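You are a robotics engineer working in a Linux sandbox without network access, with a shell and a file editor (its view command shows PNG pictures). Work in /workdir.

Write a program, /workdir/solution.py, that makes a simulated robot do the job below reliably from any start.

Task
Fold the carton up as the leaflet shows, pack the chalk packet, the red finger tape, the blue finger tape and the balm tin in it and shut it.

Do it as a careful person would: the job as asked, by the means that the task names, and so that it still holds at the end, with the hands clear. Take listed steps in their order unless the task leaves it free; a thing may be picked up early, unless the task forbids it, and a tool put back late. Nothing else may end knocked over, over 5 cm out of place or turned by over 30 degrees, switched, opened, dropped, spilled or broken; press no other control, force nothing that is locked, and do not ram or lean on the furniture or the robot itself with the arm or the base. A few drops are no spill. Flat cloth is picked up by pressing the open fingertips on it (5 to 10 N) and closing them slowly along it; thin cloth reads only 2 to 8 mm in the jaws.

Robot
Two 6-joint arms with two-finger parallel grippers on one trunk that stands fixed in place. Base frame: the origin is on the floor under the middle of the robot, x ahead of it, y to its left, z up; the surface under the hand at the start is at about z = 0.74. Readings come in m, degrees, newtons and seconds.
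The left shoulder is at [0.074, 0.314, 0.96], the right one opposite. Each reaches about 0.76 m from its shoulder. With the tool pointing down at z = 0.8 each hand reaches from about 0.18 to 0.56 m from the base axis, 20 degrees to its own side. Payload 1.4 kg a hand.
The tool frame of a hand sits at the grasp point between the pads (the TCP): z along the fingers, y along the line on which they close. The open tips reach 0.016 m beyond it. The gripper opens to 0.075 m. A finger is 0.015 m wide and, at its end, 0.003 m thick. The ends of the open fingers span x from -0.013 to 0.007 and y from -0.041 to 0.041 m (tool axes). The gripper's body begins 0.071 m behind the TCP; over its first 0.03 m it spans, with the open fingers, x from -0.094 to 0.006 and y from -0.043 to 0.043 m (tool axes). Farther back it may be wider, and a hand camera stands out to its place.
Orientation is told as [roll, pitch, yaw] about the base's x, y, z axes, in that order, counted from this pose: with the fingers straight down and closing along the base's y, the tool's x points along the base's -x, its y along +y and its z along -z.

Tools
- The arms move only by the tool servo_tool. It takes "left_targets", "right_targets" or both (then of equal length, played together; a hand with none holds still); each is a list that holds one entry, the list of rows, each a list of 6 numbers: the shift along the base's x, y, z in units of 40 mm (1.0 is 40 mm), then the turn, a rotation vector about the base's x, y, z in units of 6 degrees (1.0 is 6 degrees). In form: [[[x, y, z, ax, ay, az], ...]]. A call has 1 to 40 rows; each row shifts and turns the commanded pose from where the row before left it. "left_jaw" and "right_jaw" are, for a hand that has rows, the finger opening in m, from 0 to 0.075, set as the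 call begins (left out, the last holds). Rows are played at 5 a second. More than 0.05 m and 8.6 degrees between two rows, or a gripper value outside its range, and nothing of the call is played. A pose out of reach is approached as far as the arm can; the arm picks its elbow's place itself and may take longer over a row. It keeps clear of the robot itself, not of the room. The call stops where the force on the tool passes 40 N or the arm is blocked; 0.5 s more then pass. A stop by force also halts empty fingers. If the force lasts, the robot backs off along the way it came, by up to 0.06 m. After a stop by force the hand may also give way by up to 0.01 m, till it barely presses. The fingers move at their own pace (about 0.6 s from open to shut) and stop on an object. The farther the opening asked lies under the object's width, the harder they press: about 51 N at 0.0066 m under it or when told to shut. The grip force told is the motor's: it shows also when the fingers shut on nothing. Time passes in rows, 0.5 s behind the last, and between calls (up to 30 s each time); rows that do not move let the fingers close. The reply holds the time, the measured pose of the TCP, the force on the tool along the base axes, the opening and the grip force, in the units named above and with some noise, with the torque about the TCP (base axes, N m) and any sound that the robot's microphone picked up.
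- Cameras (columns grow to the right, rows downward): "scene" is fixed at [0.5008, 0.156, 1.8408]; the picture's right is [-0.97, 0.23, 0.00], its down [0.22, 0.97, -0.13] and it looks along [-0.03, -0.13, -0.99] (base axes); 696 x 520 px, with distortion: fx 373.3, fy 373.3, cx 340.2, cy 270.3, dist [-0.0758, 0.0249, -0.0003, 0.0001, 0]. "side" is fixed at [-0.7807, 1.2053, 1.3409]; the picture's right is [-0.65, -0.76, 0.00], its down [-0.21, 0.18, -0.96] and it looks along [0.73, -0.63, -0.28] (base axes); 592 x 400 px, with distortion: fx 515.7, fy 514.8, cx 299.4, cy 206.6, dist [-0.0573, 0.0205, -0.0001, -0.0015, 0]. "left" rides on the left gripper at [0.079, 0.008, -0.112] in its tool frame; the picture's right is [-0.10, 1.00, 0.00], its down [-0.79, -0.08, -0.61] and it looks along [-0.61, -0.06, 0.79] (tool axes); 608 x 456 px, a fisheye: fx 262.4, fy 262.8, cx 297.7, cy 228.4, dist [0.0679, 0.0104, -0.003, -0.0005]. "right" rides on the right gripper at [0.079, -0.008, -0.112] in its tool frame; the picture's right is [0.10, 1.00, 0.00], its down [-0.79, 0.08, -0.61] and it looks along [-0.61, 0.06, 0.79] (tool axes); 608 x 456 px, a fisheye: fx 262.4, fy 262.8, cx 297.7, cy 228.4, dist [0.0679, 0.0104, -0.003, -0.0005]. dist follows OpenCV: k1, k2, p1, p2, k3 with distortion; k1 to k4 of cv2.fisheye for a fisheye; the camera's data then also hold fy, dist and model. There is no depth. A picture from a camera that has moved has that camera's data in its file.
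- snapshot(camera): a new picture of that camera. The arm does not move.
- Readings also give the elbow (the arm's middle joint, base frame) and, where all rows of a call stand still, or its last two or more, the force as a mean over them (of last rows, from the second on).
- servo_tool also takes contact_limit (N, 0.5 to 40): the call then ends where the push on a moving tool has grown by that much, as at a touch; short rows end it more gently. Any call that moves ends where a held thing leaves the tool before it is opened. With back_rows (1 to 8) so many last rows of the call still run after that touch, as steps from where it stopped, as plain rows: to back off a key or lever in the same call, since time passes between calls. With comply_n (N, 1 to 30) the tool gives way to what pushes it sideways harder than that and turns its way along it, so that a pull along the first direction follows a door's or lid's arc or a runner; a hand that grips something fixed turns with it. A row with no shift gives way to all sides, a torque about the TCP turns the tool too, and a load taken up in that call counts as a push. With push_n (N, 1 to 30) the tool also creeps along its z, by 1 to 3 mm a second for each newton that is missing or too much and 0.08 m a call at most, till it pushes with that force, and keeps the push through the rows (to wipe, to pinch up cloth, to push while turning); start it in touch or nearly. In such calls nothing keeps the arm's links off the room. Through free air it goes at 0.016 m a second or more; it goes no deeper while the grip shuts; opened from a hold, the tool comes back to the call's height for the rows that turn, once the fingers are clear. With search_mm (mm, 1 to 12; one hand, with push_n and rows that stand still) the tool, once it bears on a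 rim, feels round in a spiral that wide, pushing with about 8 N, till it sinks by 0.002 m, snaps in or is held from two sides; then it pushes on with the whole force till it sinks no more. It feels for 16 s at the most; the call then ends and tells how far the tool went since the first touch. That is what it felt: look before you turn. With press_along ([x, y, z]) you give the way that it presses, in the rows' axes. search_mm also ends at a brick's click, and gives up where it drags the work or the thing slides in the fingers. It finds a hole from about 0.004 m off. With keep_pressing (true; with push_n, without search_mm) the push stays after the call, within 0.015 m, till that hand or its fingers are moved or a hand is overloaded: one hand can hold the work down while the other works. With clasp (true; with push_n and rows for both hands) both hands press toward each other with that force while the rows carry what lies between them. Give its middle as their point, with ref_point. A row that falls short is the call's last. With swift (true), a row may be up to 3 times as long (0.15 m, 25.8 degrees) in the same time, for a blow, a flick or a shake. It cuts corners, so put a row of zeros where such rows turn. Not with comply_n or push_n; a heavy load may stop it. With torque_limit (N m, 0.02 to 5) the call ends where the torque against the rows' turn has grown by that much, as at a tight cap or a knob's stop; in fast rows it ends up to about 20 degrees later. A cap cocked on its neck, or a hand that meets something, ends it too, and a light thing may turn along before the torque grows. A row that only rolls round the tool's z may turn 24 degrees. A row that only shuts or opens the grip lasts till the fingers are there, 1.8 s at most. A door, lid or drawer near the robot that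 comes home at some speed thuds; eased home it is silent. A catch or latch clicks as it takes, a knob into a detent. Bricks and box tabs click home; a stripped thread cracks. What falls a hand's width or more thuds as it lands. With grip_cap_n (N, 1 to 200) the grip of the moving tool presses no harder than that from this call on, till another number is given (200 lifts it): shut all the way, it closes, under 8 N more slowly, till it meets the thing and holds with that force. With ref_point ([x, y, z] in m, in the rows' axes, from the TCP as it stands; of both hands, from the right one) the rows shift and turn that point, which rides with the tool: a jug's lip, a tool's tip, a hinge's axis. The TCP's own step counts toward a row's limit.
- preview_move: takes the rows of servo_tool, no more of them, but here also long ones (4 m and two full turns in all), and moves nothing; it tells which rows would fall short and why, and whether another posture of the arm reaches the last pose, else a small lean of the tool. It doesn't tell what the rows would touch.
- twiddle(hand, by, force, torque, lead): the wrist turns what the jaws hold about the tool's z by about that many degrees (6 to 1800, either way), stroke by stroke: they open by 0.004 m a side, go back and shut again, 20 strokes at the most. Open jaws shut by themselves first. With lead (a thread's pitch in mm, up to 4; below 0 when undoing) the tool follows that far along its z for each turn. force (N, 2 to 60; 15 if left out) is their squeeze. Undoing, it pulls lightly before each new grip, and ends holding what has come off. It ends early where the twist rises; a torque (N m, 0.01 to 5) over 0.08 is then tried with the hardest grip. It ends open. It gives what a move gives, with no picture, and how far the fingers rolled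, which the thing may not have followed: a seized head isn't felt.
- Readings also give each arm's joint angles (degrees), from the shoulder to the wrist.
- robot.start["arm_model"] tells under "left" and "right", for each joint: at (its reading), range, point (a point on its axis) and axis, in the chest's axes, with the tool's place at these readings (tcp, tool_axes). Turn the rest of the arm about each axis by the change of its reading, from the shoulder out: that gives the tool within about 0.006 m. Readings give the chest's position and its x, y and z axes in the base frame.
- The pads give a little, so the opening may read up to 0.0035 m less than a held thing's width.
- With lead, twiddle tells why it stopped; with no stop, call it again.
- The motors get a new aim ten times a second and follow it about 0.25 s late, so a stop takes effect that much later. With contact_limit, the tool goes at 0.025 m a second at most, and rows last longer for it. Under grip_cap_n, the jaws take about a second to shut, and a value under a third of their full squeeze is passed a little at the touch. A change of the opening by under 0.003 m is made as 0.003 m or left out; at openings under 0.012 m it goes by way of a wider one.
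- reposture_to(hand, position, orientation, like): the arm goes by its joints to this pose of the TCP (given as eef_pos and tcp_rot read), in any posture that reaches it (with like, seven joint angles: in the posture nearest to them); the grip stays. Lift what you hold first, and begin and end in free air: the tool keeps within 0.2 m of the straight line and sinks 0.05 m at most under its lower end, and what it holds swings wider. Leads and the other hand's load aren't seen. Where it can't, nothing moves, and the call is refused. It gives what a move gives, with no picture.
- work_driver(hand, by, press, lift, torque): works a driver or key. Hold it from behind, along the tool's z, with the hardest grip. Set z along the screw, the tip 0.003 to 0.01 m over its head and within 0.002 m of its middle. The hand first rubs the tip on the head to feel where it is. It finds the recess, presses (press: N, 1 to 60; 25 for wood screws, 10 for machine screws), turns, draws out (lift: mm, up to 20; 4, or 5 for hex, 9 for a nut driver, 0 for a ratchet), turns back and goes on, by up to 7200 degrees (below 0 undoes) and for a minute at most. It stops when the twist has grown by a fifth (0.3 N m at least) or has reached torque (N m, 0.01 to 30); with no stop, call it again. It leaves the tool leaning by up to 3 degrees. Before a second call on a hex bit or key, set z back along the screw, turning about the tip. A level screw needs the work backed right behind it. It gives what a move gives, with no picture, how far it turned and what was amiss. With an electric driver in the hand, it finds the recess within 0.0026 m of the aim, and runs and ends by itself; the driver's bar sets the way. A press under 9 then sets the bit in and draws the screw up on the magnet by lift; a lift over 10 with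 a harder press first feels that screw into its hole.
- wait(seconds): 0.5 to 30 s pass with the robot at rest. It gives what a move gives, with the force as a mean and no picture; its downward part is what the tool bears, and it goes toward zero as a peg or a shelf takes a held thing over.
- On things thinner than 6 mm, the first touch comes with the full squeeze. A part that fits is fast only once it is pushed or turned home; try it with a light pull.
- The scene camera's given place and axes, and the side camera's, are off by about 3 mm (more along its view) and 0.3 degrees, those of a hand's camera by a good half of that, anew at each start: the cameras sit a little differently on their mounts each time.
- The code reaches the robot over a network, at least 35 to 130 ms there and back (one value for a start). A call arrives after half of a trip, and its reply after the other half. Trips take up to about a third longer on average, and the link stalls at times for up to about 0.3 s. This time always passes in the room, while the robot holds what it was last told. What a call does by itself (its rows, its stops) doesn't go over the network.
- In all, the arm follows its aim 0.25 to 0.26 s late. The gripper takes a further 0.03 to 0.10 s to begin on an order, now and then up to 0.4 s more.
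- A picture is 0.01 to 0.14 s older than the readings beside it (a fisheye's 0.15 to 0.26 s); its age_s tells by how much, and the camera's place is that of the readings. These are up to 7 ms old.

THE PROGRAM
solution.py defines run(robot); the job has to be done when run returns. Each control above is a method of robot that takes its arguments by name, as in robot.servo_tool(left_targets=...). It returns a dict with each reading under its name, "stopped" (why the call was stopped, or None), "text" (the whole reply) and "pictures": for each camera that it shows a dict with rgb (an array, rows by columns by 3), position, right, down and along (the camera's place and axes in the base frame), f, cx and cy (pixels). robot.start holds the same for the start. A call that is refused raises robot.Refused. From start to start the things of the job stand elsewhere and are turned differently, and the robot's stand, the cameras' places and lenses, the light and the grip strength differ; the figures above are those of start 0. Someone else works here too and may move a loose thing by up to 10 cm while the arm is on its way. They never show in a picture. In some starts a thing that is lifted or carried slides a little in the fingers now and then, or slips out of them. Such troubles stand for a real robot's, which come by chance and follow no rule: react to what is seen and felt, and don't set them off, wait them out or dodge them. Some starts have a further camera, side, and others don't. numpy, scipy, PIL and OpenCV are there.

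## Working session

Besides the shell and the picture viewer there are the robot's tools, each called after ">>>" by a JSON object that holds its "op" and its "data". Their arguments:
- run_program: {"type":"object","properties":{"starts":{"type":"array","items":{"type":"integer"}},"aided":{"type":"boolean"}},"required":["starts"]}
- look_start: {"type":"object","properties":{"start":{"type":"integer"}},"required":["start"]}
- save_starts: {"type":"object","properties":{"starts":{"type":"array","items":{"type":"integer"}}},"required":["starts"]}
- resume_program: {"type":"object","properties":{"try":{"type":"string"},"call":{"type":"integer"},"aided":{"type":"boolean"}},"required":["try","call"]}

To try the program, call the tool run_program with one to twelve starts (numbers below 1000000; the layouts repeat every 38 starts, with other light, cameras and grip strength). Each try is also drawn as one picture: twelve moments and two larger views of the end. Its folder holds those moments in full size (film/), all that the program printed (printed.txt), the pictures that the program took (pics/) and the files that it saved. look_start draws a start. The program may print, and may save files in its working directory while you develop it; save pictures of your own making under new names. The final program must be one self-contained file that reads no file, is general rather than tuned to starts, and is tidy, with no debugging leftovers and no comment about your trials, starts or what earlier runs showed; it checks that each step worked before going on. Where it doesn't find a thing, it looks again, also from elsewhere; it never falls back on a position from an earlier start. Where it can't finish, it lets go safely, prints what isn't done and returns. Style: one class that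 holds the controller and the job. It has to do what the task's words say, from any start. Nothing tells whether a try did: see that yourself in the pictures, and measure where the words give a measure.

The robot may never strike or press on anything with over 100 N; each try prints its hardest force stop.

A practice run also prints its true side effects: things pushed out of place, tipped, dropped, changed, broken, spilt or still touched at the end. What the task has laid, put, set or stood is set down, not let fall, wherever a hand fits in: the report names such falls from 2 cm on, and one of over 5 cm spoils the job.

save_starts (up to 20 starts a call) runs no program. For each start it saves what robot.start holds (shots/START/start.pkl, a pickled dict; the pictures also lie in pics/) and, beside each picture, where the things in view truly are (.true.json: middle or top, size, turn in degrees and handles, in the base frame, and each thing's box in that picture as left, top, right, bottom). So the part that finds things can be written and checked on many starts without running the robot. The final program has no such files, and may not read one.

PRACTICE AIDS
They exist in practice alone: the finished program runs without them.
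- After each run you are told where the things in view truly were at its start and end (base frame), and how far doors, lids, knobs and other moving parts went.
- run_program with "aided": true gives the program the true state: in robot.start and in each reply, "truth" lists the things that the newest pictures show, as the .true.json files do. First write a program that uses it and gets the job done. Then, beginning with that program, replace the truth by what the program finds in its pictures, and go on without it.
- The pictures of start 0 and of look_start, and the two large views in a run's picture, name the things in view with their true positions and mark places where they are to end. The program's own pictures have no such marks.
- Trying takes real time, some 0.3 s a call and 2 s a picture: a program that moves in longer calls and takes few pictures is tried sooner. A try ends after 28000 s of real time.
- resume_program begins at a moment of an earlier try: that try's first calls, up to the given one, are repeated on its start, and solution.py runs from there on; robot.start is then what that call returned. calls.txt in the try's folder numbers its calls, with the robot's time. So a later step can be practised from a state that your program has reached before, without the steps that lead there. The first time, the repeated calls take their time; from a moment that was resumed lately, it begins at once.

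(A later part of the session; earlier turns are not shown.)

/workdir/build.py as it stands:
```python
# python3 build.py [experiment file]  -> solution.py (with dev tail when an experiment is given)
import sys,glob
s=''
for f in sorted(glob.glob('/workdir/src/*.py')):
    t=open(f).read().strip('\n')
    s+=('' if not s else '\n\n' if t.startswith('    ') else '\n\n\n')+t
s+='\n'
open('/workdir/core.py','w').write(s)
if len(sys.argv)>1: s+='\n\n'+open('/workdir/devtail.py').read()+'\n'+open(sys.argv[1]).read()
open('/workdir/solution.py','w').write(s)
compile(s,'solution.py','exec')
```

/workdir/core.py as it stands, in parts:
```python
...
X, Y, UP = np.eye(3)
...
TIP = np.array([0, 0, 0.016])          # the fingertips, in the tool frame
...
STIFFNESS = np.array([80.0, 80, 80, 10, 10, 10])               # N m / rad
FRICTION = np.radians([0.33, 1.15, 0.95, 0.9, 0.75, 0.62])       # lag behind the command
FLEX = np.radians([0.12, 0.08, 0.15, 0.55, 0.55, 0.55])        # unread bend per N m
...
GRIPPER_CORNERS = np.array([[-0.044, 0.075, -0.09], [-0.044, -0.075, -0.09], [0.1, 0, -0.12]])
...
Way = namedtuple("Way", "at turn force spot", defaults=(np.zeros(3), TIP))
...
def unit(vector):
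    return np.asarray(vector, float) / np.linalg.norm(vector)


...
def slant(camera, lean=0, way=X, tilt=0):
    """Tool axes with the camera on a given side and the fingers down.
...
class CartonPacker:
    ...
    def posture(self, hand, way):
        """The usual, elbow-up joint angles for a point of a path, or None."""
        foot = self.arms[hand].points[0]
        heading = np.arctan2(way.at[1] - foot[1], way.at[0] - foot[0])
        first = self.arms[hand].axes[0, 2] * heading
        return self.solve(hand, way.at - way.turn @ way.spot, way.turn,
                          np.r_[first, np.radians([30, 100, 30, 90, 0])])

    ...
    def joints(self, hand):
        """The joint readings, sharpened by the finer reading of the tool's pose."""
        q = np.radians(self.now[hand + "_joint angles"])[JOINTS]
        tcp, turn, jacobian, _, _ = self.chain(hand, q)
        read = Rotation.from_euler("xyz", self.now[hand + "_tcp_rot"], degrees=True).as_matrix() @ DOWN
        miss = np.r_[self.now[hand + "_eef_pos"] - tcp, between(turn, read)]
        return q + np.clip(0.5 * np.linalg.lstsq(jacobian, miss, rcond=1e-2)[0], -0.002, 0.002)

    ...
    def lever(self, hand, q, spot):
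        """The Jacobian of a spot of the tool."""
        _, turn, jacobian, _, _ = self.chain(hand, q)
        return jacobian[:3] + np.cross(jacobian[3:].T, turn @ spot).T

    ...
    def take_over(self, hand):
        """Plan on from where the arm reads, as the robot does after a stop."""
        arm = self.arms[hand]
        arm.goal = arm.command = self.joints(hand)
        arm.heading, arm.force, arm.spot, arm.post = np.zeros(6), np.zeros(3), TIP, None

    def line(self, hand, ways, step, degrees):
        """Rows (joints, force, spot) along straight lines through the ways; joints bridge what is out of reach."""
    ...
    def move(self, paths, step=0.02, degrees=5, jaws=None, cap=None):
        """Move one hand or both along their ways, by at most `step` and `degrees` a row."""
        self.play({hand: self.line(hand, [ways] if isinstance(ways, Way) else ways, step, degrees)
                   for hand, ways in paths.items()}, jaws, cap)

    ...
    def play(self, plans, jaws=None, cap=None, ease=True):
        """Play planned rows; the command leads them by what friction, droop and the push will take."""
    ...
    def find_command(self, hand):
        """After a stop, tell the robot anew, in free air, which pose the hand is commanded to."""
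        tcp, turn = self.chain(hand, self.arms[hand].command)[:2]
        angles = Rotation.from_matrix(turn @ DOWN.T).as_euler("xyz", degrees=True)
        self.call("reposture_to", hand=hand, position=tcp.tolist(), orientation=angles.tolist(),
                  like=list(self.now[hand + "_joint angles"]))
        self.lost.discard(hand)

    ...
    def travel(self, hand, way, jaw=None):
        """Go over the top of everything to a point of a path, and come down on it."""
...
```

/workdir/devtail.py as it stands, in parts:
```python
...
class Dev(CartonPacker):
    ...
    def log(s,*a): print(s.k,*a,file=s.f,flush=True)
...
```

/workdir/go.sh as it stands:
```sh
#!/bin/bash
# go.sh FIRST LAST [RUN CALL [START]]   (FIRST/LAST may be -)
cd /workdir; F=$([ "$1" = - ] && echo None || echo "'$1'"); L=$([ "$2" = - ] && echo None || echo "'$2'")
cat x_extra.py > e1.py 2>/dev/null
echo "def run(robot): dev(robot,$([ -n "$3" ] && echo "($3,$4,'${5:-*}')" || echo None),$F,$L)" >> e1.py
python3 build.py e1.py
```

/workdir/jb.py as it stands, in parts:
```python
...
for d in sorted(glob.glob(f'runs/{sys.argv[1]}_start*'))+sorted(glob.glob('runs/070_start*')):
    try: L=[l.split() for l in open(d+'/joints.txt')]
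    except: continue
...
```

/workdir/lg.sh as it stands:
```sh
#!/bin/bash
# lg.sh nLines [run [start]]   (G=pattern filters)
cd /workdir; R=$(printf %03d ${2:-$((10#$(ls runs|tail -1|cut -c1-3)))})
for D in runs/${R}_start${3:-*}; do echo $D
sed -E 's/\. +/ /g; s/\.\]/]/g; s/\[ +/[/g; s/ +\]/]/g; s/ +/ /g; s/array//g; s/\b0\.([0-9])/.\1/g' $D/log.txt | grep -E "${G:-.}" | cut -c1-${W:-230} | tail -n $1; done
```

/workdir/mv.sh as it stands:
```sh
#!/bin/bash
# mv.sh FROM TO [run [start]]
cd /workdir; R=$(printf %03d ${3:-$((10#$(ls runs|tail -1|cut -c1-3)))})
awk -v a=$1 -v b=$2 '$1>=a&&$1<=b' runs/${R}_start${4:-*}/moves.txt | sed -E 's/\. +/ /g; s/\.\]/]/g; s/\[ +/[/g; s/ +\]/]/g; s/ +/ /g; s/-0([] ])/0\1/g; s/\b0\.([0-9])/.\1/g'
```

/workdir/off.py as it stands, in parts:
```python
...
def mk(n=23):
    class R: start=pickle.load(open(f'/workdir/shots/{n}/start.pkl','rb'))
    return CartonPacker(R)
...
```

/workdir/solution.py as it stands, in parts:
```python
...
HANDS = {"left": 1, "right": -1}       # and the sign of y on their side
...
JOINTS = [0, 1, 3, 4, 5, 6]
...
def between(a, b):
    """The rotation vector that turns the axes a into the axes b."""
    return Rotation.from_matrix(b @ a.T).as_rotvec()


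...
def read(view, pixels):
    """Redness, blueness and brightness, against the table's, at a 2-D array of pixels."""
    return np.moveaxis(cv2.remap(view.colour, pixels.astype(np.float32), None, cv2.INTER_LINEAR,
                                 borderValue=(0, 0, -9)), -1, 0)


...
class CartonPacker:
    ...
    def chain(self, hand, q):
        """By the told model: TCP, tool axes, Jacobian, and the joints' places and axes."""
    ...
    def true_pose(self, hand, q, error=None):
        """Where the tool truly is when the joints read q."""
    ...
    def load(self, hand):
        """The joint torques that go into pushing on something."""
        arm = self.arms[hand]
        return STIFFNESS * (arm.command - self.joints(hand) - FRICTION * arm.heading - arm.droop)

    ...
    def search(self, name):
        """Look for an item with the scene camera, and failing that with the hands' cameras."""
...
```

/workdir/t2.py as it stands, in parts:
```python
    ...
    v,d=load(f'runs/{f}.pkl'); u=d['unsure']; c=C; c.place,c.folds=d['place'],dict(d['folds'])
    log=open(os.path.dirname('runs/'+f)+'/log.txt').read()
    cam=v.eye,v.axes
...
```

```bash
cd /workdir && W=170 ./lg.sh 60
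```

```text
runs/093_start60
256 .40 cmd [1 22 100 39 93 3] lag [.2 1.2 -1.2 1 .5 -.1] dp [1 -0 -2] da 1.1 [-5.0, .0, -1.4]
258 .42 cmd [1 26 94 41 93 3] lag [.1 1.2 -1.3 1.6 .4 -.3] dp [-1 -1 -3] da 1.6 [-4.1, -.7, -.6]
260 .44 cmd [1 30 87 43 93 2] lag [-0 1.2 -1.1 1.4 .4 -.5] dp [-2 -2 -4] da 1.6 [-3.1, .4, -.9]
262 .46 cmd [1 35 80 46 93 2] lag [-.1 1.3 -1 1.3 .3 -.7] dp [-2 -2 -6] da 1.8 [-4.4, .2, -.9]
264 .48 cmd [1 39 73 48 93 2] lag [-.1 1.2 -.8 .6 .3 -.8] dp [-0 -2 -6] da 1.3 [-5.8, .7, -.3]
266 .50 cmd [1 44 64 52 93 2] lag [-.1 1.4 -1.1 .6 .4 -.9] dp [1 -3 -7] da 1.3 [-6.4, .0, -1.7]
268 .52 cmd [0 50 54 56 93 2] lag [-.1 1.7 -2.1 2.4 .3 -.8] dp [-4 -2 -6] da 2.3 [-5.4, -.6, -2.0]
270 .54 cmd [0 58 40 63 93 2] lag [-.1 1.4 -.6 1.1 .2 -.8] dp [-4 -3 -10] da 2.0 [-7.8, .1, -.9]
270 the right hand cannot reach [.62 -.3 .86] cmd [0 58 40 63 93 2] lag [-.1 1.4 -.6 1.1 .2 -.8] dp [-4 -3 -10] da 2.0 [-7.8, .1, -.9]
279 .40 cmd [54 26 93 41 94 7] lag [-.3 .9 -.9 .8 .2 -.8] dp [3 -1 -2] da 1.0 [-2.1, -3.6, -.9]
281 .42 cmd [53 31 86 44 93 7] lag [-.3 1.2 -1.5 1.5 0 -.8] dp [2 -2 -3] da 1.4 [-2.6, -2.9, -.3]
283 .44 cmd [53 35 79 46 93 6] lag [-.3 1.1 -1.1 1.5 -.2 -.8] dp [1 -4 -4] da 1.7 [-3.0, -3.3, -.7]
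285 .46 cmd [53 40 71 49 93 6] lag [-.4 .8 -.5 1.3 -.3 -.9] dp [0 -5 -5] da 1.7 [-1.8, -2.8, -1.1]
287 .48 cmd [52 45 63 53 93 6] lag [-.4 1.2 -1.1 1.6 -.5 -1] dp [0 -4 -5] da 1.8 [-2.8, -4.2, -1.2]
289 .50 cmd [52 51 52 57 92 6] lag [-.4 .8 -.6 1.5 -.7 -1] dp [-1 -5 -5] da 1.9 [-3.4, -4.5, -.4]
291 .52 cmd [52 59 37 64 92 6] lag [-.4 .6 .1 .1 -.6 -.9] dp [1 -3 -6] da 1.1 [-5.0, -5.9, -1.8]
291 the right hand cannot reach [.423 .1 .86] cmd [52 59 37 64 92 6] lag [-.4 .6 .1 .1 -.6 -.9] dp [1 -3 -6] da 1.1 [-5.0, -5.9, -1.8]
302 F10 cmd [49 35 119 22 91 -40] lag [.1 2.9 2.3 -.3 -1.5 -.4] dp [-20 -17 -23] da 5.1 [.9, .0, 13.9]
304 F18 cmd [49 37 121 22 89 -40] lag [-.1 4.8 3.2 .6 -2.9 -.3] dp [-35 -29 -34] da 9.0 [1.9, 2.2, 19.7]
306 F22 cmd [49 38 121 23 88 -39] lag [-.2 5.7 3.8 .9 -3.5 -.3] dp [-42 -35 -39] da 10.9 [1.7, 1.5, 23.9]
308 F24 cmd [49 39 122 23 88 -39] lag [-.2 6.2 4.1 1.2 -3.8 -.2] dp [-47 -39 -42] da 12.1 [3.0, 1.5, 26.0]
310 F26 cmd [49 39 122 23 87 -39] lag [-.4 6.5 4.4 1.4 -4.1 -.2] dp [-50 -43 -44] da 12.9 [1.8, 3.3, 26.4]
312 F28 cmd [49 40 122 23 87 -39] lag [-.4 6.7 4.8 1.6 -4.4 -.2] dp [-54 -46 -45] da 13.8 [3.9, 3.5, 27.9]
314 F30 cmd [49 40 123 23 86 -39] lag [-.3 7 5 1.8 -4.7 -.1] dp [-58 -48 -46] da 14.6 [3.2, 3.8, 28.9]
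316 F32 cmd [49 41 123 23 86 -39] lag [-.4 7.4 5.3 2.1 -5 -0] dp [-62 -52 -48] da 15.7 [4.3, 4.2, 31.4]
318 F34 cmd [49 41 123 24 85 -39] lag [-.4 7.9 5.6 2.3 -5.3 0] dp [-66 -56 -50] da 16.7 [4.5, 5.6, 33.1]
320 !! STOP stopped in row 1 (right hand): the arm was blocked (hand on something outside); the commanded pose is now the measured one
320 stopped in row 1 (right hand): the arm was blocked cmd [49 42 124 24 85 -39] lag [0 9.9 6.8 1.4 -7.7 .7] dp [-82 -59 -64] da 19.7 [.2, -1.0, 9.2]
332 F10 cmd [37 44 104 29 89 -52] lag [.2 3.8 1.9 .1 -1.4 -.1] dp [-25 -13 -31] da 6.0 [1.6, -.2, 13.1]
334 F18 cmd [37 47 105 30 87 -52] lag [.2 5.9 3.3 1.3 -3 .1] dp [-48 -24 -47] da 10.9 [2.3, 1.4, 20.4]
336 F22 cmd [37 48 106 31 86 -51] lag [-0 6.9 3.7 1.9 -3.9 .2] dp [-57 -29 -53] da 13.2 [1.9, 1.4, 23.5]
338 F24 cmd [37 49 106 31 86 -51] lag [.1 7.4 4.1 2.3 -4.3 .3] dp [-64 -32 -57] da 14.5 [2.1, 1.6, 24.7]
340 F26 cmd [37 49 107 31 85 -51] lag [-.1 7.9 4.5 2.7 -4.7 .3] dp [-69 -36 -59] da 15.8 [3.2, 1.6, 26.7]
342 F28 cmd [37 50 107 31 85 -51] lag [-.1 8.1 4.8 3 -5 .4] dp [-75 -38 -60] da 16.7 [3.2, 2.3, 28.5]
344 F30 cmd [37 50 107 32 84 -51] lag [-0 8.5 5.2 3.3 -5.4 .5] dp [-81 -41 -62] da 17.9 [3.1, 2.4, 28.3]
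346 F32 cmd [37 51 108 32 84 -51] lag [-.1 9 5.6 3.6 -5.9 .5] dp [-87 -44 -65] da 19.2 [2.8, 2.3, 29.3]
348 F34 cmd [37 52 108 32 83 -51] lag [-.2 9.5 6 4 -6.3 .6] dp [-93 -48 -67] da 20.5 [4.6, 2.6, 32.5]
350 F36 cmd [37 52 109 32 83 -51] lag [-.3 10 6.4 4.2 -6.6 .6] dp [-98 -52 -69] da 21.7 [5.7, 2.9, 33.9]
354 #### end t=341 real=77
355 truth {'rw': 0, 'rbe': 0, 'rfe': 0, 'l': 0, 'rs': 0, 'bw': 0, 'f': 0, 'fw': 0, 'wt': 0, 'iw': 0, 'lw': 0, 'lbe': 0, 'ls': 0, 'lfe': 0}
```

```bash
cd /workdir && sed -n '984p;989p;993p' runs/092_start60/solution.py && cat > t3.py <<'E'
from off import *
import re,glob
for run,n in (('092',60),('092',50),('092',74)):
    d=f'runs/{run}_start{n}'; st=pickle.load(open(sorted(glob.glob(d+'/st_*.pkl'))[0],'rb')); c=mk(); c.arms=st['arms']
    T=re.split(r'\n(?=\d+ [a-z_]+ )',open(d+'/texts.txt').read()); out=[]; ok={'left':[],'right':[]}; prev=None
    for t in T:
        if 'left_joint angles' not in t: continue
        m=re.search(r'stopped in row (\d+) \((\w+) hand\): (.*?)[;\n]',t)
        Q={h:np.radians(eval(re.search(h+r'_joint angles: (.*)',t)[1]))[JOINTS] for h in HANDS}
        for h in HANDS:
            a,b=c.true_pose(h,Q[h]),c.chain(h,Q[h]); e=(a[0]-b[0])*1e3
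            if m and m[2]==h and 'held' not in m[3]:
                if len(out)<(30 if n==60 else 1): out.append(1); print(n,t.split()[0],m[1],m[3][12:22],'*'*('outside' in m[3]),np.degrees(Q[h]).round(),'err',e.round(),round(np.linalg.norm(e)),'ang',np.degrees(np.linalg.norm(between(a[1],b[1]))).round(1),'moved',((b[0]-c.chain(h,prev[h])[0])*1e3).round(),np.degrees(Q[h]-prev[h]).round())
            else: ok[h].append(np.linalg.norm(e))
        prev=Q
    print({h:np.percentile(v,[50,90,100]).round() for h,v in ok.items()})
E
python3 t3.py | sed -E 's/\. +/ /g; s/\.\]/]/g; s/\[ +/[/g; s/ +\]/]/g; s/ +/ /g'
```

```text
            self.move({hand: [raised(here, 0), self.lifted(hand, here, level)]})
        self.rise(hand, level)
        self.move({hand: above}, step=0.03, degrees=7, **({} if jaw is None else dict(jaws={hand: jaw}, cap=200)))
60 271 9 blocked [5 68 32 61 90 -26] err [2 -5 -14] 15 ang 11.0 moved [19 2 -31] [1 27 -47 37 -3 -29]
60 280 14 blocked [3 58 41 57 92 2] err [1 -3 -17] 17 ang 11.1 moved [328 67 -27] [11 65 -86 7 0 9]
60 283 6 the tool [3 62 40 58 92 2] err [1 -3 -14] 14 ang 11.1 moved [-4 -1 -20] [-0 3 -1 1 0 0]
60 588 8 blocked [55 25 108 20 83 -31] err [18 -42 -21] 50 ang 10.6 moved [3 8 41] [0 -5 -3 6 -0 0]
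60 649 8 blocked [37 56 56 46 77 -49] err [8 -31 -20] 37 ang 10.8 moved [-0 3 30] [0 -1 -5 6 0 0]
60 988 2 blocked (h * [25 52 79 40 92 -63] err [4 -21 -11] 24 ang 10.9 moved [3 -2 12] [-0 -1 -0 1 1 -0]
60 1016 9 blocked (h * [31 34 113 6 102 -58] err [10 -24 -24] 35 ang 11.1 moved [-10 -7 21] [2 -8 13 -14 7 1]
60 1046 9 blocked (h * [35 29 130 -14 110 -54] err [15 -25 -29] 41 ang 11.2 moved [-9 -9 15] [3 -4 11 -15 9 1]
60 1367 1 blocked (h * [26 14 135 10 82 -61] err [6 -21 -20] 29 ang 10.2 moved [-5 3 -2] [0 0 0 1 -1 1]
60 1690 8 blocked [38 47 48 56 84 40] err [9 -31 -22] 39 ang 10.9 moved [-6 -6 59] [-0 -9 4 -0 -0 -0]
60 1744 5 blocked [54 54 55 46 88 -35] err [17 -42 -21] 50 ang 11.1 moved [-1 -1 8] [0 -0 -1 2 -0 0]
60 1752 7 blocked [54 44 51 53 89 -35] err [18 -40 -27] 51 ang 11.1 moved [-3 -5 53] [0 -11 9 -5 1 0]
60 1783 12 blocked [-8 52 38 44 92 2] err [8 6 -33] 35 ang 11.2 moved [-3 -1 175] [-0 -15 -8 12 0 0]
60 1792 8 blocked [-8 65 38 40 92 2] err [5 5 -27] 28 ang 11.2 moved [-1 -1 71] [-0 -4 -8 12 0 -0]
60 1829 12 blocked [-8 49 48 39 92 1] err [7 6 -32] 34 ang 11.1 moved [-2 1 155] [0 -14 -6 12 -0 0]
60 1842 7 blocked [-8 62 40 50 92 1] err [3 6 -20] 22 ang 11.1 moved [-29 4 8] [0 2 -8 15 0 -0]
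60 1845 10 the tool [-8 53 40 56 92 1] err [4 6 -23] 24 ang 11.1 moved [-12 1 81] [-0 -9 0 5 0 0]
60 1871 5 blocked [-8 68 41 37 92 2] err [4 6 -25] 26 ang 11.2 moved [15 -2 -63] [0 11 -7 -2 0 0]
60 1908 21 blocked [43 55 35 54 74 -43] err [13 -33 -29] 45 ang 10.8 moved [-177 516 -14] [52 6 -12 15 -18 -44]
60 1910 5 blocked [43 58 33 60 74 -42] err [12 -34 -24] 43 ang 10.8 moved [-11 -10 -25] [-0 3 -2 5 -0 0]
60 1913 5 blocked [43 57 34 58 74 -42] err [12 -33 -26] 44 ang 10.8 moved [0 1 0] [0 -1 2 -1 -0 0]
{'left': array([6., 10., 12]), 'right': array([25., 39., 55])}
50 480 8 blocked (h * [43 32 119 24 84 -44] err [-5 -9 2] 11 ang 5.4 moved [1 -1 -0] [0 -0 0 -1 0 0]
{'left': array([7., 12., 18]), 'right': array([3., 7., 11])}
74 1205 8 blocked (h * [38 30 124 28 90 -50] err [0 -3 2] 4 ang 4.7 moved [1 1 -0] [0 0 0 -0 1 0]
{'left': array([6., 8., 13]), 'right': array([7., 10., 10])}
```

```bash
cd /workdir && cat > x_extra.py <<'E'
def _x(c):
    h='right'; A=c.arms[h]
    def rep(tag,cmd=None):
        cmd=A.command if cmd is None else cmd
        a,b=c.chain(h,cmd),c.chain(h,c.joints(h))
        c.log(tag,'cmd',np.degrees(cmd).round(),'lag',np.degrees(cmd-c.joints(h)).round(1),'dp',((a[0]-b[0])*1e3).round(),'da',np.degrees(np.linalg.norm(between(b[1],a[1]))).round(1),c.now[h+'_wrist_force'],f"t={c.now['time']:.1f}")
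    send=c.send
    def spy(commands,extras):
        c.tgt=commands[h] if h in commands else None
        send(commands,extras)
    c.send=spy
    foot=np.r_[A.points[0,:2],0]
    for way,r in ((X,.53),(unit([1,1.1,0]),.49),(unit([1,1.1,0]),.42)):
        c.travel(h,Way(foot+way*.38+UP*.86,slant(-way,10)),0)
        c.move({h:Way(foot+way*r+UP*.80,slant(-way,10))},step=.01); rep('start')
        for step,z,ease in (.02,.86,1),(.02,.8,1),(.008,.86,1),(.008,.8,1),(.02,.86,0),(.02,.8,0):
            t=c.now['time']
            try:
                c.play({h:c.line(h,[Way(foot+way*r+UP*z,slant(-way,10))],step,5)},ease=ease); rep(f"{r} {step} {z} n={len(c.tgt)} dt={c.now['time']-t:.1f}")
            except Fault as f:
                rep(f"{r} {step} {z} n={len(c.tgt)} dt={c.now['time']-t:.1f} BLOCK",c.tgt[-1]); c.take_over(h); c.find_command(h); c.lost.clear()
        c.move({h:Way(foot+way*.38+UP*.88,slant(-way,10))})
    del c.send
_f=_flat
_flat=lambda c:_f(c)+[('x',lambda:_x(c))]
E
./go.sh x x 92 252 60
```

```text
(no output)
```

>>> {"op": "resume_program", "data": {"try": "runs/092_start60", "call": 252}}

```text
start 60: the program ran to its end; ended at 315 s after 55 calls; force stops 0; side effects: none; picture: runs/094_start60/film.png
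truly, at the start (base frame, m): carton middle [0.446, -0.018, 0.741], turned 168.0 degrees; chalk packet middle [0.374, 0.365, 0.752], turned 114.0 degrees; carton inside top [0.446, -0.02, 0.743], turned 168.0 degrees; finger tape middle [0.585, 0.295, 0.75], turned -139.0 degrees; finger tape middle [0.6, -0.279, 0.75], turned 64.0 degrees; balm tin middle [0.668, -0.381, 0.75], turned -23.0 degrees; carton right back ear middle [0.305, -0.095, 0.741], turned to 0.0 degrees (shut 90.0, open 0.0); carton right lid wing middle [0.293, -0.199, 0.741], turned to 0.0 degrees (shut 90.0, open 0.0); carton back wall middle [0.423, -0.122, 0.741], turned to -0.0 degrees (shut 90.0, open 0.0); carton lid middle [0.401, -0.22, 0.741], turned to 0.0 degrees (shut 90.0, open 0.0); carton right side middle [0.328, 0.008, 0.741], turned to 0.0 degrees (shut 90.0, open 0.0); carton right front ear middle [0.351, 0.113, 0.741], turned to -0.0 degrees (shut 90.0, open 0.0); carton lid flap middle [0.381, -0.315, 0.741], turned to 0.0 degrees (shut 90.0, open 0.0); carton left back ear middle [0.541, -0.147, 0.741], turned to 0.0 degrees (shut 90.0, open 0.0); carton left lid wing middle [0.509, -0.247, 0.741], turned to 0.0 degrees (shut 90.0, open 0.0); carton front wall middle [0.469, 0.086, 0.741], turned to -0.0 degrees (shut 90.0, open 0.0)
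truly, at the end (base frame, m): carton middle [0.446, -0.018, 0.741], turned 168.0 degrees; chalk packet middle [0.374, 0.365, 0.752], turned 114.0 degrees; carton inside top [0.446, -0.02, 0.743], turned 168.0 degrees; finger tape middle [0.585, 0.295, 0.75], turned -139.0 degrees; finger tape middle [0.6, -0.279, 0.75], turned 64.0 degrees; balm tin middle [0.668, -0.381, 0.75], turned -23.0 degrees; carton right side middle [0.328, 0.008, 0.741], turned to 0.0 degrees (shut 90.0, open 0.0); carton right back ear middle [0.305, -0.095, 0.741], turned to 0.0 degrees (shut 90.0, open 0.0); carton right front ear middle [0.351, 0.113, 0.741], turned to -0.0 degrees (shut 90.0, open 0.0); carton back wall middle [0.423, -0.122, 0.741], turned to -0.0 degrees (shut 90.0, open 0.0); carton right lid wing middle [0.293, -0.199, 0.741], turned to 0.0 degrees (shut 90.0, open 0.0); carton front wall middle [0.469, 0.086, 0.741], turned to -0.0 degrees (shut 90.0, open 0.0); carton wall top middle [0.475, 0.113, 0.741], turned to -0.0 degrees (shut 90.0, open 0.0); carton lid middle [0.401, -0.22, 0.741], turned to 0.0 degrees (shut 90.0, open 0.0); carton inner wall middle [0.481, 0.14, 0.741], turned to -0.0 degrees (shut 90.0, open 0.0); carton left side middle [0.564, -0.044, 0.741], turned to 0.0 degrees (shut 90.0, open 0.0)
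truly, parts that move: carton right back ear turns from 90 (shut) to 0 (open) degrees: 0 at the start, 0 to 0 on the way, 0 at the end; carton right lid wing turns from 90 (shut) to 0 (open) degrees: 0 at the start, 0 to 0 on the way, 0 at the end; carton back wall turns from 90 (shut) to 0 (open) degrees: -0 at the start, -0 to -0 on the way, -0 at the end; carton lid turns from 90 (shut) to 0 (open) degrees: 0 at the start, 0 to 0 on the way, 0 at the end; carton right side turns from 90 (shut) to 0 (open) degrees: 0 at the start, 0 to 0 on the way, 0 at the end; carton right front ear turns from 90 (shut) to 0 (open) degrees: -0 at the start, -0 to -0 on the way, -0 at the end; carton lid flap turns from 90 (shut) to 0 (open) degrees: 0 at the start, 0 to 0 on the way, 0 at the end; carton left back ear turns from 90 (shut) to 0 (open) degrees: 0 at the start, 0 to 0 on the way, 0 at the end
```

```bash
cd /workdir && W=190 ./lg.sh 60
```

```text
runs/094_start60
256 start cmd [0 55 58 47 93 2] lag [-.2 1.3 -.9 .7 .3 -.8] dp [-1 -3 -7] da 1.3 [-7.5, .4, -1.1] t=256.0
258 .53 .02 .86 n=7 dt=2.1 cmd [0 52 47 59 93 2] lag [-.1 1 -.3 .6 .2 -.7] dp [-2 -2 -7] da 1.4 [-7.3, -.4, -1.4] t=258.1
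260 .53 .02 .8 n=7 dt=2.1 cmd [0 55 60 45 93 2] lag [-.1 .5 .9 -1.1 .2 -.6] dp [-1 -2 -9] da .7 [1.1, .7, -.3] t=260.2
262 .53 .008 .86 n=11 dt=3.0 cmd [0 52 47 59 93 2] lag [-.2 .6 .6 .2 .2 -.7] dp [-3 -3 -8] da 1.5 [-6.6, -.3, -2.1] t=263.2
264 .53 .008 .8 n=11 dt=2.9 cmd [0 55 60 45 93 2] lag [-.1 -.1 .7 -.6 .2 -.6] dp [-1 -2 -2] da .6 [3.3, .7, .5] t=266.1
266 .53 .02 .86 n=3 dt=1.5 cmd [0 52 47 59 93 2] lag [-.2 .1 -.6 1.8 .2 -.7] dp [-5 -3 1] da 1.5 [-3.4, -.1, -.8] t=267.6
268 .53 .02 .8 n=4 dt=1.5 cmd [0 55 60 45 93 2] lag [-.1 0 1.1 -1.5 .2 -.6] dp [1 -2 -5] da .7 [2.9, .4, .4] t=269.1
274 start cmd [52 51 67 43 93 6] lag [-.3 1 -.6 .5 -.8 -1] dp [1 -2 -6] da 1.3 [-4.3, -4.8, .2] t=279.9
276 .49 .02 .86 n=7 dt=2.2 cmd [52 46 58 55 92 6] lag [-.2 -2.3 .1 .5 -.6 -.9] dp [1 -1 19] da 1.8 [.9, 1.6, -1.4] t=282.1
278 .49 .02 .8 n=7 dt=2.1 cmd [52 51 69 41 93 6] lag [-.3 .7 1.8 -1.5 -.6 -.9] dp [-1 -5 -14] da 1.3 [-1.2, .6, 1.7] t=284.2
280 .49 .008 .86 n=11 dt=2.9 cmd [52 46 58 55 93 6] lag [-.2 -1.9 -1.3 1 -.6 -.8] dp [3 2 22] da 2.3 [-.6, -1.0, -1.5] t=287.1
282 .49 .008 .8 n=11 dt=3.0 cmd [52 50 69 41 93 6] lag [-.3 .9 1.5 -1.1 -.5 -.8] dp [-2 -5 -15] da 1.5 [-.2, .1, 1.6] t=290.1
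284 .49 .02 .86 n=3 dt=1.5 cmd [52 46 58 55 92 6] lag [-.2 -2.5 .3 1.3 -.6 -.7] dp [-2 -4 19] da 1.1 [.0, 1.0, -1.5] t=291.6
286 .49 .02 .8 n=4 dt=1.6 cmd [52 51 69 41 93 6] lag [-.3 .9 1.2 -1.7 -.4 -.7] dp [1 -2 -13] da .7 [-.2, .2, 1.3] t=293.2
292 start cmd [53 35 94 30 93 7] lag [-.2 1 -.8 -.9 -.1 -.7] dp [5 4 -3] da .8 [-2.5, -3.5, .8] t=299.8
294 .42 .02 .86 n=7 dt=2.1 cmd [53 28 86 44 93 7] lag [-.2 -1.9 -1 1 -.1 -.6] dp [3 2 19] da 1.9 [-.2, -.7, -2.1] t=301.9
296 .42 .02 .8 n=7 dt=2.1 cmd [53 35 96 30 93 7] lag [-.1 .7 1.1 -1 .1 -.6] dp [-1 -5 -10] da 1.0 [-.2, .6, 1.1] t=304.0
298 .42 .008 .86 n=11 dt=2.9 cmd [53 28 86 44 93 7] lag [-.1 -1.8 -1.1 .9 -.1 -.5] dp [3 2 18] da 2.0 [-.4, .1, -2.4] t=306.9
300 .42 .008 .8 n=11 dt=3.0 cmd [53 35 96 30 93 7] lag [-.1 .7 1.2 -.8 0 -.6] dp [-2 -6 -10] da 1.2 [.3, 1.1, 1.5] t=309.9
302 .42 .02 .86 n=3 dt=1.3 cmd [53 28 86 44 93 7] lag [-.1 -1.7 -.7 2.2 -.1 -.5] dp [-2 -3 14] da .5 [-.1, .7, -1.3] t=311.2
304 .42 .02 .8 n=4 dt=1.5 cmd [53 35 96 30 93 7] lag [-.1 .5 1.4 -1.7 .1 -.6] dp [-0 -3 -9] da .5 [-.2, .7, .9] t=312.7
306 #### end t=315 real=40
307 truth {'rw': 0, 'rbe': 0, 'rfe': 0, 'l': 0, 'rs': 0, 'bw': 0, 'f': 0, 'fw': 0, 'wt': 0, 'iw': 0, 'lw': 0, 'lbe': 0, 'ls': 0, 'lfe': 0}
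```

```bash
cd /workdir && cat > t3.py <<'E'
from off import *
import re,glob,copy
d='runs/092_start60'; st=pickle.load(open(sorted(glob.glob(d+'/st_*.pkl'))[0],'rb')); c=mk(); c.arms=st['arms']; z=mk(); h='right'
foot=np.r_[c.arms[h].points[0,:2],0]
for r in .46,.48,.5,.52,.53,.54:
    w=Way(foot+X*r+UP*.86,slant(-X,10)); a,b=c.posture(h,w),z.posture(h,w); print(r,np.degrees(a).round(),None if b is None else np.degrees(b).round())
for e in 2,14,18,28,40,56,90:
    p=z.chain(h,np.radians([0,50,e,50,90,0]))[3]; print(e,np.linalg.norm((p[3]-p[1])[[0,2]]).round(4),end='; ')
E
python3 t3.py; awk '/^1744 servo/,/^1745 /' runs/092_start60/texts.txt | grep -E "right_|time|stop"| cut -c1-200;  awk '/^1742 servo/,/^1743 /' runs/092_start60/texts.txt | grep -E "right_|time|stop"| cut -c1-200; ./mv.sh 1730 1756 92 60
```

```text
0.46 [ 1. 34. 81. 45. 92.  2.] [ 0. 45. 64. 60. 90.  0.]
0.48 [ 1. 38. 74. 47. 92.  2.] [ 0. 52. 53. 65. 90.  0.]
0.5 [ 1. 44. 65. 51. 92.  2.] [ 0. 60. 38. 72. 90.  0.]
0.52 [ 1. 49. 55. 55. 92.  2.] None
0.53 [ 1. 53. 48. 58. 92.  2.] None
0.54 [ 1. 57. 41. 62. 92.  2.] None
2 0.5135; 14 0.5162; 18 0.5158; 28 0.5122; 40 0.5027; 56 0.4815; 90 0.4061; 1744 servo_tool time: 1993.8
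right_eef_pos: [0.4005, 0.1374, 0.8571]
right_tcp_rot: [-13.7, -21.0, 92.4]
right_wrist_force: [-0.3, 0.0, 0.0]
right_torque: [0.02, 0.0, 0.05]
right_width: 0.058
right_gripper_force: 0.1
right_joint angles: [54.3, 54.3, 0.0, 54.8, 46.1, 88.4, -35.2]
right_elbow: [0.1971, -0.11, 1.114]
stops so far: 11, the hardest at 40 N
stopped in row 5 (right hand): the arm was blocked; the commanded pose is now the measured one
1745 reposture_to time: 1994.6
1730 r [-11 460 28] err [-1.8 -.2 -2.4] dr [0 1 0] F [0 0 1] w 47.1 g 11.9
1732 r [-14 461 182] err [1.2 -.4 -1.1] dr [0 0 0] F [0 0 0] w 47.1 g 11.7
1734 r [39 -33 193] err [-.5 0 2.5] dr [0 0 0] F [0 0 0] w 47.1 g 12.4
1736 r [36 -34 85] err [2.2 .8 3.6] dr [0 0 0] F [0 0 -1] w 47.1 g 11.9
1738 r [38 -35 13] err [.4 2.3 5.2] dr [1 0 0] F [0 0 -1] w 47.1 g 12.2
1739 r [38 -35 13] err [0 2 5] dr [0 0 0] F [1 1 -2] w 58.0 g .1
1741 r [38 -34 71] err [.2 1.3 -2.6] dr [0 0 1] F [0 0 0] w 58.0 g .1
1747 r [38 -33 80] err [.7 -.3 .2] dr [0 0 0] F [0 0 0] w 75.0 g .0
1749 r [37 -34 138] err [2 .9 4.1] dr [1 0 0] F [0 0 0] w 75.0 g .0
1756 r [-18 10 113] err [-1.8 -.4 -7.2] dr [-1 0 1] F [0 0 1] w 75.0 g .1
```

```bash
cd /workdir && for k in 586 588 647 649; do awk "/^$k servo/,/^$((k+1)) /" runs/092_start60/texts.txt | grep -E "left_wrist|left_eef|stopped" | tr '\n' ' ' | cut -c1-150; echo; done; cat > t3.py <<'E'
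from off import *
import re,glob
# command of the 26 N press of each pinch, rebuilt from the log of joint goals
for d in sorted(glob.glob('runs/092_*'))+sorted(glob.glob('runs/081_*')):
    st=pickle.load(open(sorted(glob.glob(d+'/st_*.pkl'))[0],'rb')); c=mk(); c.arms=st['arms']
    L=open(d+'/log.txt').read().split('\n'); J=[l.split() for l in open(d+'/joints.txt')]; o=[]
    stops=[int(l.split()[0]) for l in L if 'STOP' in l and 'blocked' in l]
    for l in L:
        if '> start_fold' not in l: continue
        k=int(l.split()[0]); h=l.split()[3]
        r=next((j for j in J if int(j[0])>k and j[1]==h[0] and j[2]=='1'),None)
        if r is None: continue
        q=np.radians(np.array(r[15:21],float)); hd=np.array(r[9:15],float); turn=c.true_pose(h,q)[1]
        spot=TIP+Y*np.sign(turn[0,1])*.032
        cmd=q+FRICTION*hd+c.arms[h].droop+(-26*UP)@c.lever(h,q,spot)*(1/STIFFNESS+FLEX)
        p,R=c.chain(h,cmd)[:2]; pt,Rt=c.true_pose(h,cmd)
        if p[0]<.27: o.append(f"{'B' if any(0<s-int(r[0])<=2 for s in stops) else ''}{p[0]*1e3:.0f},{(p+GRIPPER_CORNERS@R.T)[:,0].min()*1e3:.0f}/{pt[0]*1e3:.0f},{(pt+GRIPPER_CORNERS@Rt.T)[:,0].min()*1e3:.0f}")
    print(d[5:].replace('_start',':'),*o[:5])
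E
python3 t3.py
```

```text
left_eef_pos: [0.4053, 0.1161, 0.7556] left_wrist_force: [-0.2, 1.7, 19.9] left_eef_pos: [0.4057, 0.1149, 0.7591] left_wrist_force: [-0.1, 1.1, 4.3] s

left_eef_pos: [0.4057, 0.1149, 0.7591] left_wrist_force: [-0.1, 1.1, 4.3] stopped in row 8 (right hand): the arm was blocked; the commanded pose is no

left_eef_pos: [0.4041, 0.1142, 0.7557] left_wrist_force: [1.0, 1.2, 20.2] left_eef_pos: [0.4049, 0.1127, 0.7593] left_wrist_force: [-0.2, 1.3, 3.6] st

left_eef_pos: [0.4049, 0.1127, 0.7593] left_wrist_force: [-0.2, 1.3, 3.6] stopped in row 8 (right hand): the arm was blocked; the commanded pose is no

092:194 216,161/223,168
092:47 235,179/230,172 235,179/230,172 235,185/241,187
092:49 253,199/264,209
092:50 B238,192/234,179 B238,192/234,179 B238,192/234,179 B238,192/234,179 B238,192/234,179
092:53 248,197/252,191 241,189/242,190
092:57 254,199/254,203
092:60 232,179/245,190 237,183/249,210
092:63 224,168/235,181 226,170/236,182
092:64
092:74 243,185/236,183 B248,197/249,189 248,197/249,189
081:42 230,177/242,189 232,179/245,191 245,196/254,197
081:43 223,165/231,179 242,192/252,195
081:47
081:49
081:57 254,198/253,202
081:58 234,180/237,182 229,176/233,183 232,179/236,186
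```

```bash
cd /workdir && wc -l src/*.py && cat src/a_head.py src/b_class.py
```

```text
  124 src/a_head.py
  275 src/a_shape.py
   53 src/b_class.py
  261 src/c_arm.py
  217 src/d_see.py
  156 src/e_about.py
  386 src/f_fold.py
  183 src/g_pack.py
   85 src/h_shut.py
 1740 total
"""Folds a flat mailer carton, packs four small things into it and shuts it."""
import re
from collections import namedtuple
from itertools import product
from types import SimpleNamespace

import cv2
import numpy as np
from scipy.optimize import least_squares
from scipy.spatial.transform import Rotation

HANDS = {"left": 1, "right": -1}       # and the sign of y on their side
X, Y, UP = np.eye(3)
DEGREE = np.pi / 180
TABLE = 0.74
TABLE_MIDDLE = np.array([0.5, 0.05])   # of the part that is searched
TABLE_GRID = np.stack(np.meshgrid(np.arange(0.1, 1, 0.005), np.arange(-0.75, 0.75, 0.005), TABLE,
                                  indexing="ij"), -1)[:, :, 0]
HOME = np.array([0.29, 0.34, 0.88])    # where the left hand waits; the right one opposite
TIP = np.array([0, 0, 0.016])          # the fingertips, in the tool frame
JAW = 0.075                            # the widest opening
DOWN = np.diag([-1.0, 1.0, -1.0])      # the tool's axes at roll = pitch = yaw = 0

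# The arms: which of the told joints move, and how these give way.
JOINTS = [0, 1, 3, 4, 5, 6]
STIFFNESS = np.array([80.0, 80, 80, 10, 10, 10])               # N m / rad
FRICTION = np.radians([0.33, 1.15, 0.95, 0.9, 0.75, 0.62])       # lag behind the command
FLEX = np.radians([0.12, 0.08, 0.15, 0.55, 0.55, 0.55])        # unread bend per N m
STRAIGHT_ELBOW = np.radians(18)                                # the arm shakes when it is straighter
GRIPPER_CORNERS = np.array([[-0.044, 0.075, -0.09], [-0.044, -0.075, -0.09], [0.1, 0, -0.12]])
HULL = np.array([[x, y * sign, z] for sign in (1, -1) for x, y, z in (
    (0, 0.041, 0.016), (-0.094, 0.043, -0.071), (-0.044, 0.062, -0.09), (0.1, 0.018, -0.12), (-0.044, 0.04, -0.24))])
CHEST_FRONT, CHEST_MARGIN = 0.15, 0.01
LINK_MASS = np.array([1.3, 1.0, 0.45, 0.4, 0.7])
# Likely size of an arm's errors: joint zeros, sag, base shift and tilt, link lengths, camera mount.
ARM_ERROR = np.r_[np.radians([2] * 6), np.radians([0.1, 0.2, 0.5, 0.5]), [0.01, 0.01, 0.004],
                  np.radians([0.4] * 2), [0.006] * 2, [0.0015] * 3]

SIGHTS = 24                            # views from which these are learnt
UNEXPLAINED = np.repeat([0.0008, 0.2 * DEGREE], 3)             # what is left of them in a view
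FAIR_FIT = 0.46                        # the least share of the carton's rims that a view must bear out

# A point of a path: the tool's `spot` is `at` a place, the tool has the axes `turn`
# and pushes there with `force`.
Way = namedtuple("Way", "at turn force spot", defaults=(np.zeros(3), TIP))


class Fault(Exception):
    """A step did not go as planned."""


class OutOfReach(Fault):
    """The work lies too far off, or else too near the robot's body."""

    def __init__(self, hand, too_near):
        super().__init__(f"the work is too {'near' if too_near else 'far'} for the {hand} hand")
        self.too_near = too_near


def sin(degrees):
    return np.sin(np.radians(degrees))


def cos(degrees):
    return np.cos(np.radians(degrees))


def unit(vector):
    return np.asarray(vector, float) / np.linalg.norm(vector)


def wrap(degrees):
    return (degrees + 180) % 360 - 180


def spin(vector):
    """The rotation matrix of a rotation vector."""
    return Rotation.from_rotvec(vector).as_matrix()


def about(axis, degrees):
    return spin(unit(axis) * np.radians(degrees))


def between(a, b):
    """The rotation vector that turns the axes a into the axes b."""
    return Rotation.from_matrix(b @ a.T).as_rotvec()


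def square(matrix):
    """The nearest rotation matrix."""
    u, _, v = np.linalg.svd(matrix)
    return u @ v


def slant(camera, lean=0, way=X, tilt=0):
    """Tool axes with the camera on a given side and the fingers down.

    The fingers then swing toward `way` by `tilt`, and away from the camera's side by `lean`.
    """
    z = unit(way * sin(tilt) - UP * cos(tilt))
    x = unit(camera - z * (z @ camera))
    return about(np.cross(UP, camera), lean) @ np.stack([x, np.cross(z, x), z], 1)


def finger(turn, side, opening):
    """In the tool frame, the tip of the finger that lies toward `side`."""
    return TIP + Y * np.sign(turn[:, 1] @ side) * opening / 2


def hull(way):
    """The outermost points of the hand."""
    return way.at + (HULL - way.spot) @ way.turn.T


def raised(way, level):
    """The way, without its push, lifted till no part of the hand is under the level."""
    return Way(way.at + UP * max(0, level - hull(way)[:, 2].min()), way.turn, spot=way.spot)


def rising(out, angle):
    """The direction of card that lay along `out` and is folded up by the angle."""
    return out * cos(angle) + UP * sin(angle)

class CartonPacker:
    """The controller and the job."""

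    def __init__(self, robot):
        self.robot, self.now = robot, robot.start
        self.arms = {hand: self.make_arm(hand) for hand in HANDS}
        self.lost = set()                       # hands whose commanded pose the robot has changed by itself
        self.clicks = 0
        self.table_colour = {camera: table_colour(develop(robot.start["pictures"][camera])) for camera in ("scene", *HANDS)}
        self.edge = self.wall = -np.inf         # x of the table's near edge, y of the wall on the right
        self.leaflet = np.zeros((0, 3))         # the part of the table that it covers
        self.foot = np.inf                      # the least x of that part
        self.place = None                       # of the carton: x, y, heading
        self.folds = dict.fromkeys(PARTS, 0.0)
        self.items = {}                         # name: place
        for hand in HANDS:
            self.take_over(hand)

    def steps(self):
        return [("finding the carton and the things", self.get_bearings),
                ("making room", self.make_room),
                ("folding the sides up", self.fold_sides),
                ("folding the ears in", self.fold_ears),
                ("folding the front wall up and rolling it in", self.fold_front),
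                ("creasing the lid's wings and flap", self.crease_lid),
                ("folding the back wall up", self.fold_back),
                ("packing", self.pack),
                ("shutting the lid", self.shut)]

    def work(self):
        """Do the steps in order, and leave the hands clear whatever comes of them."""
        steps = self.steps()
        for number, (_, step) in enumerate(steps):
            try:
                step()
            except Fault as fault:
                print(f"Gave up, as {fault}. Not done:", "; ".join(name for name, _ in steps[number:]))
                break
        self.recover()

    def persist(self, failure, look, done, act, tries=4):
        """Look, and act till a look shows that it is done; `act` gets the number of its try."""
        for attempt in range(tries + 1):
            try:
                look()
                if done():
                    return
                if attempt < tries:
                    act(attempt)
            except Fault as fault:
                print("Trying again:", fault)
                self.recover()
        raise Fault(failure)
```

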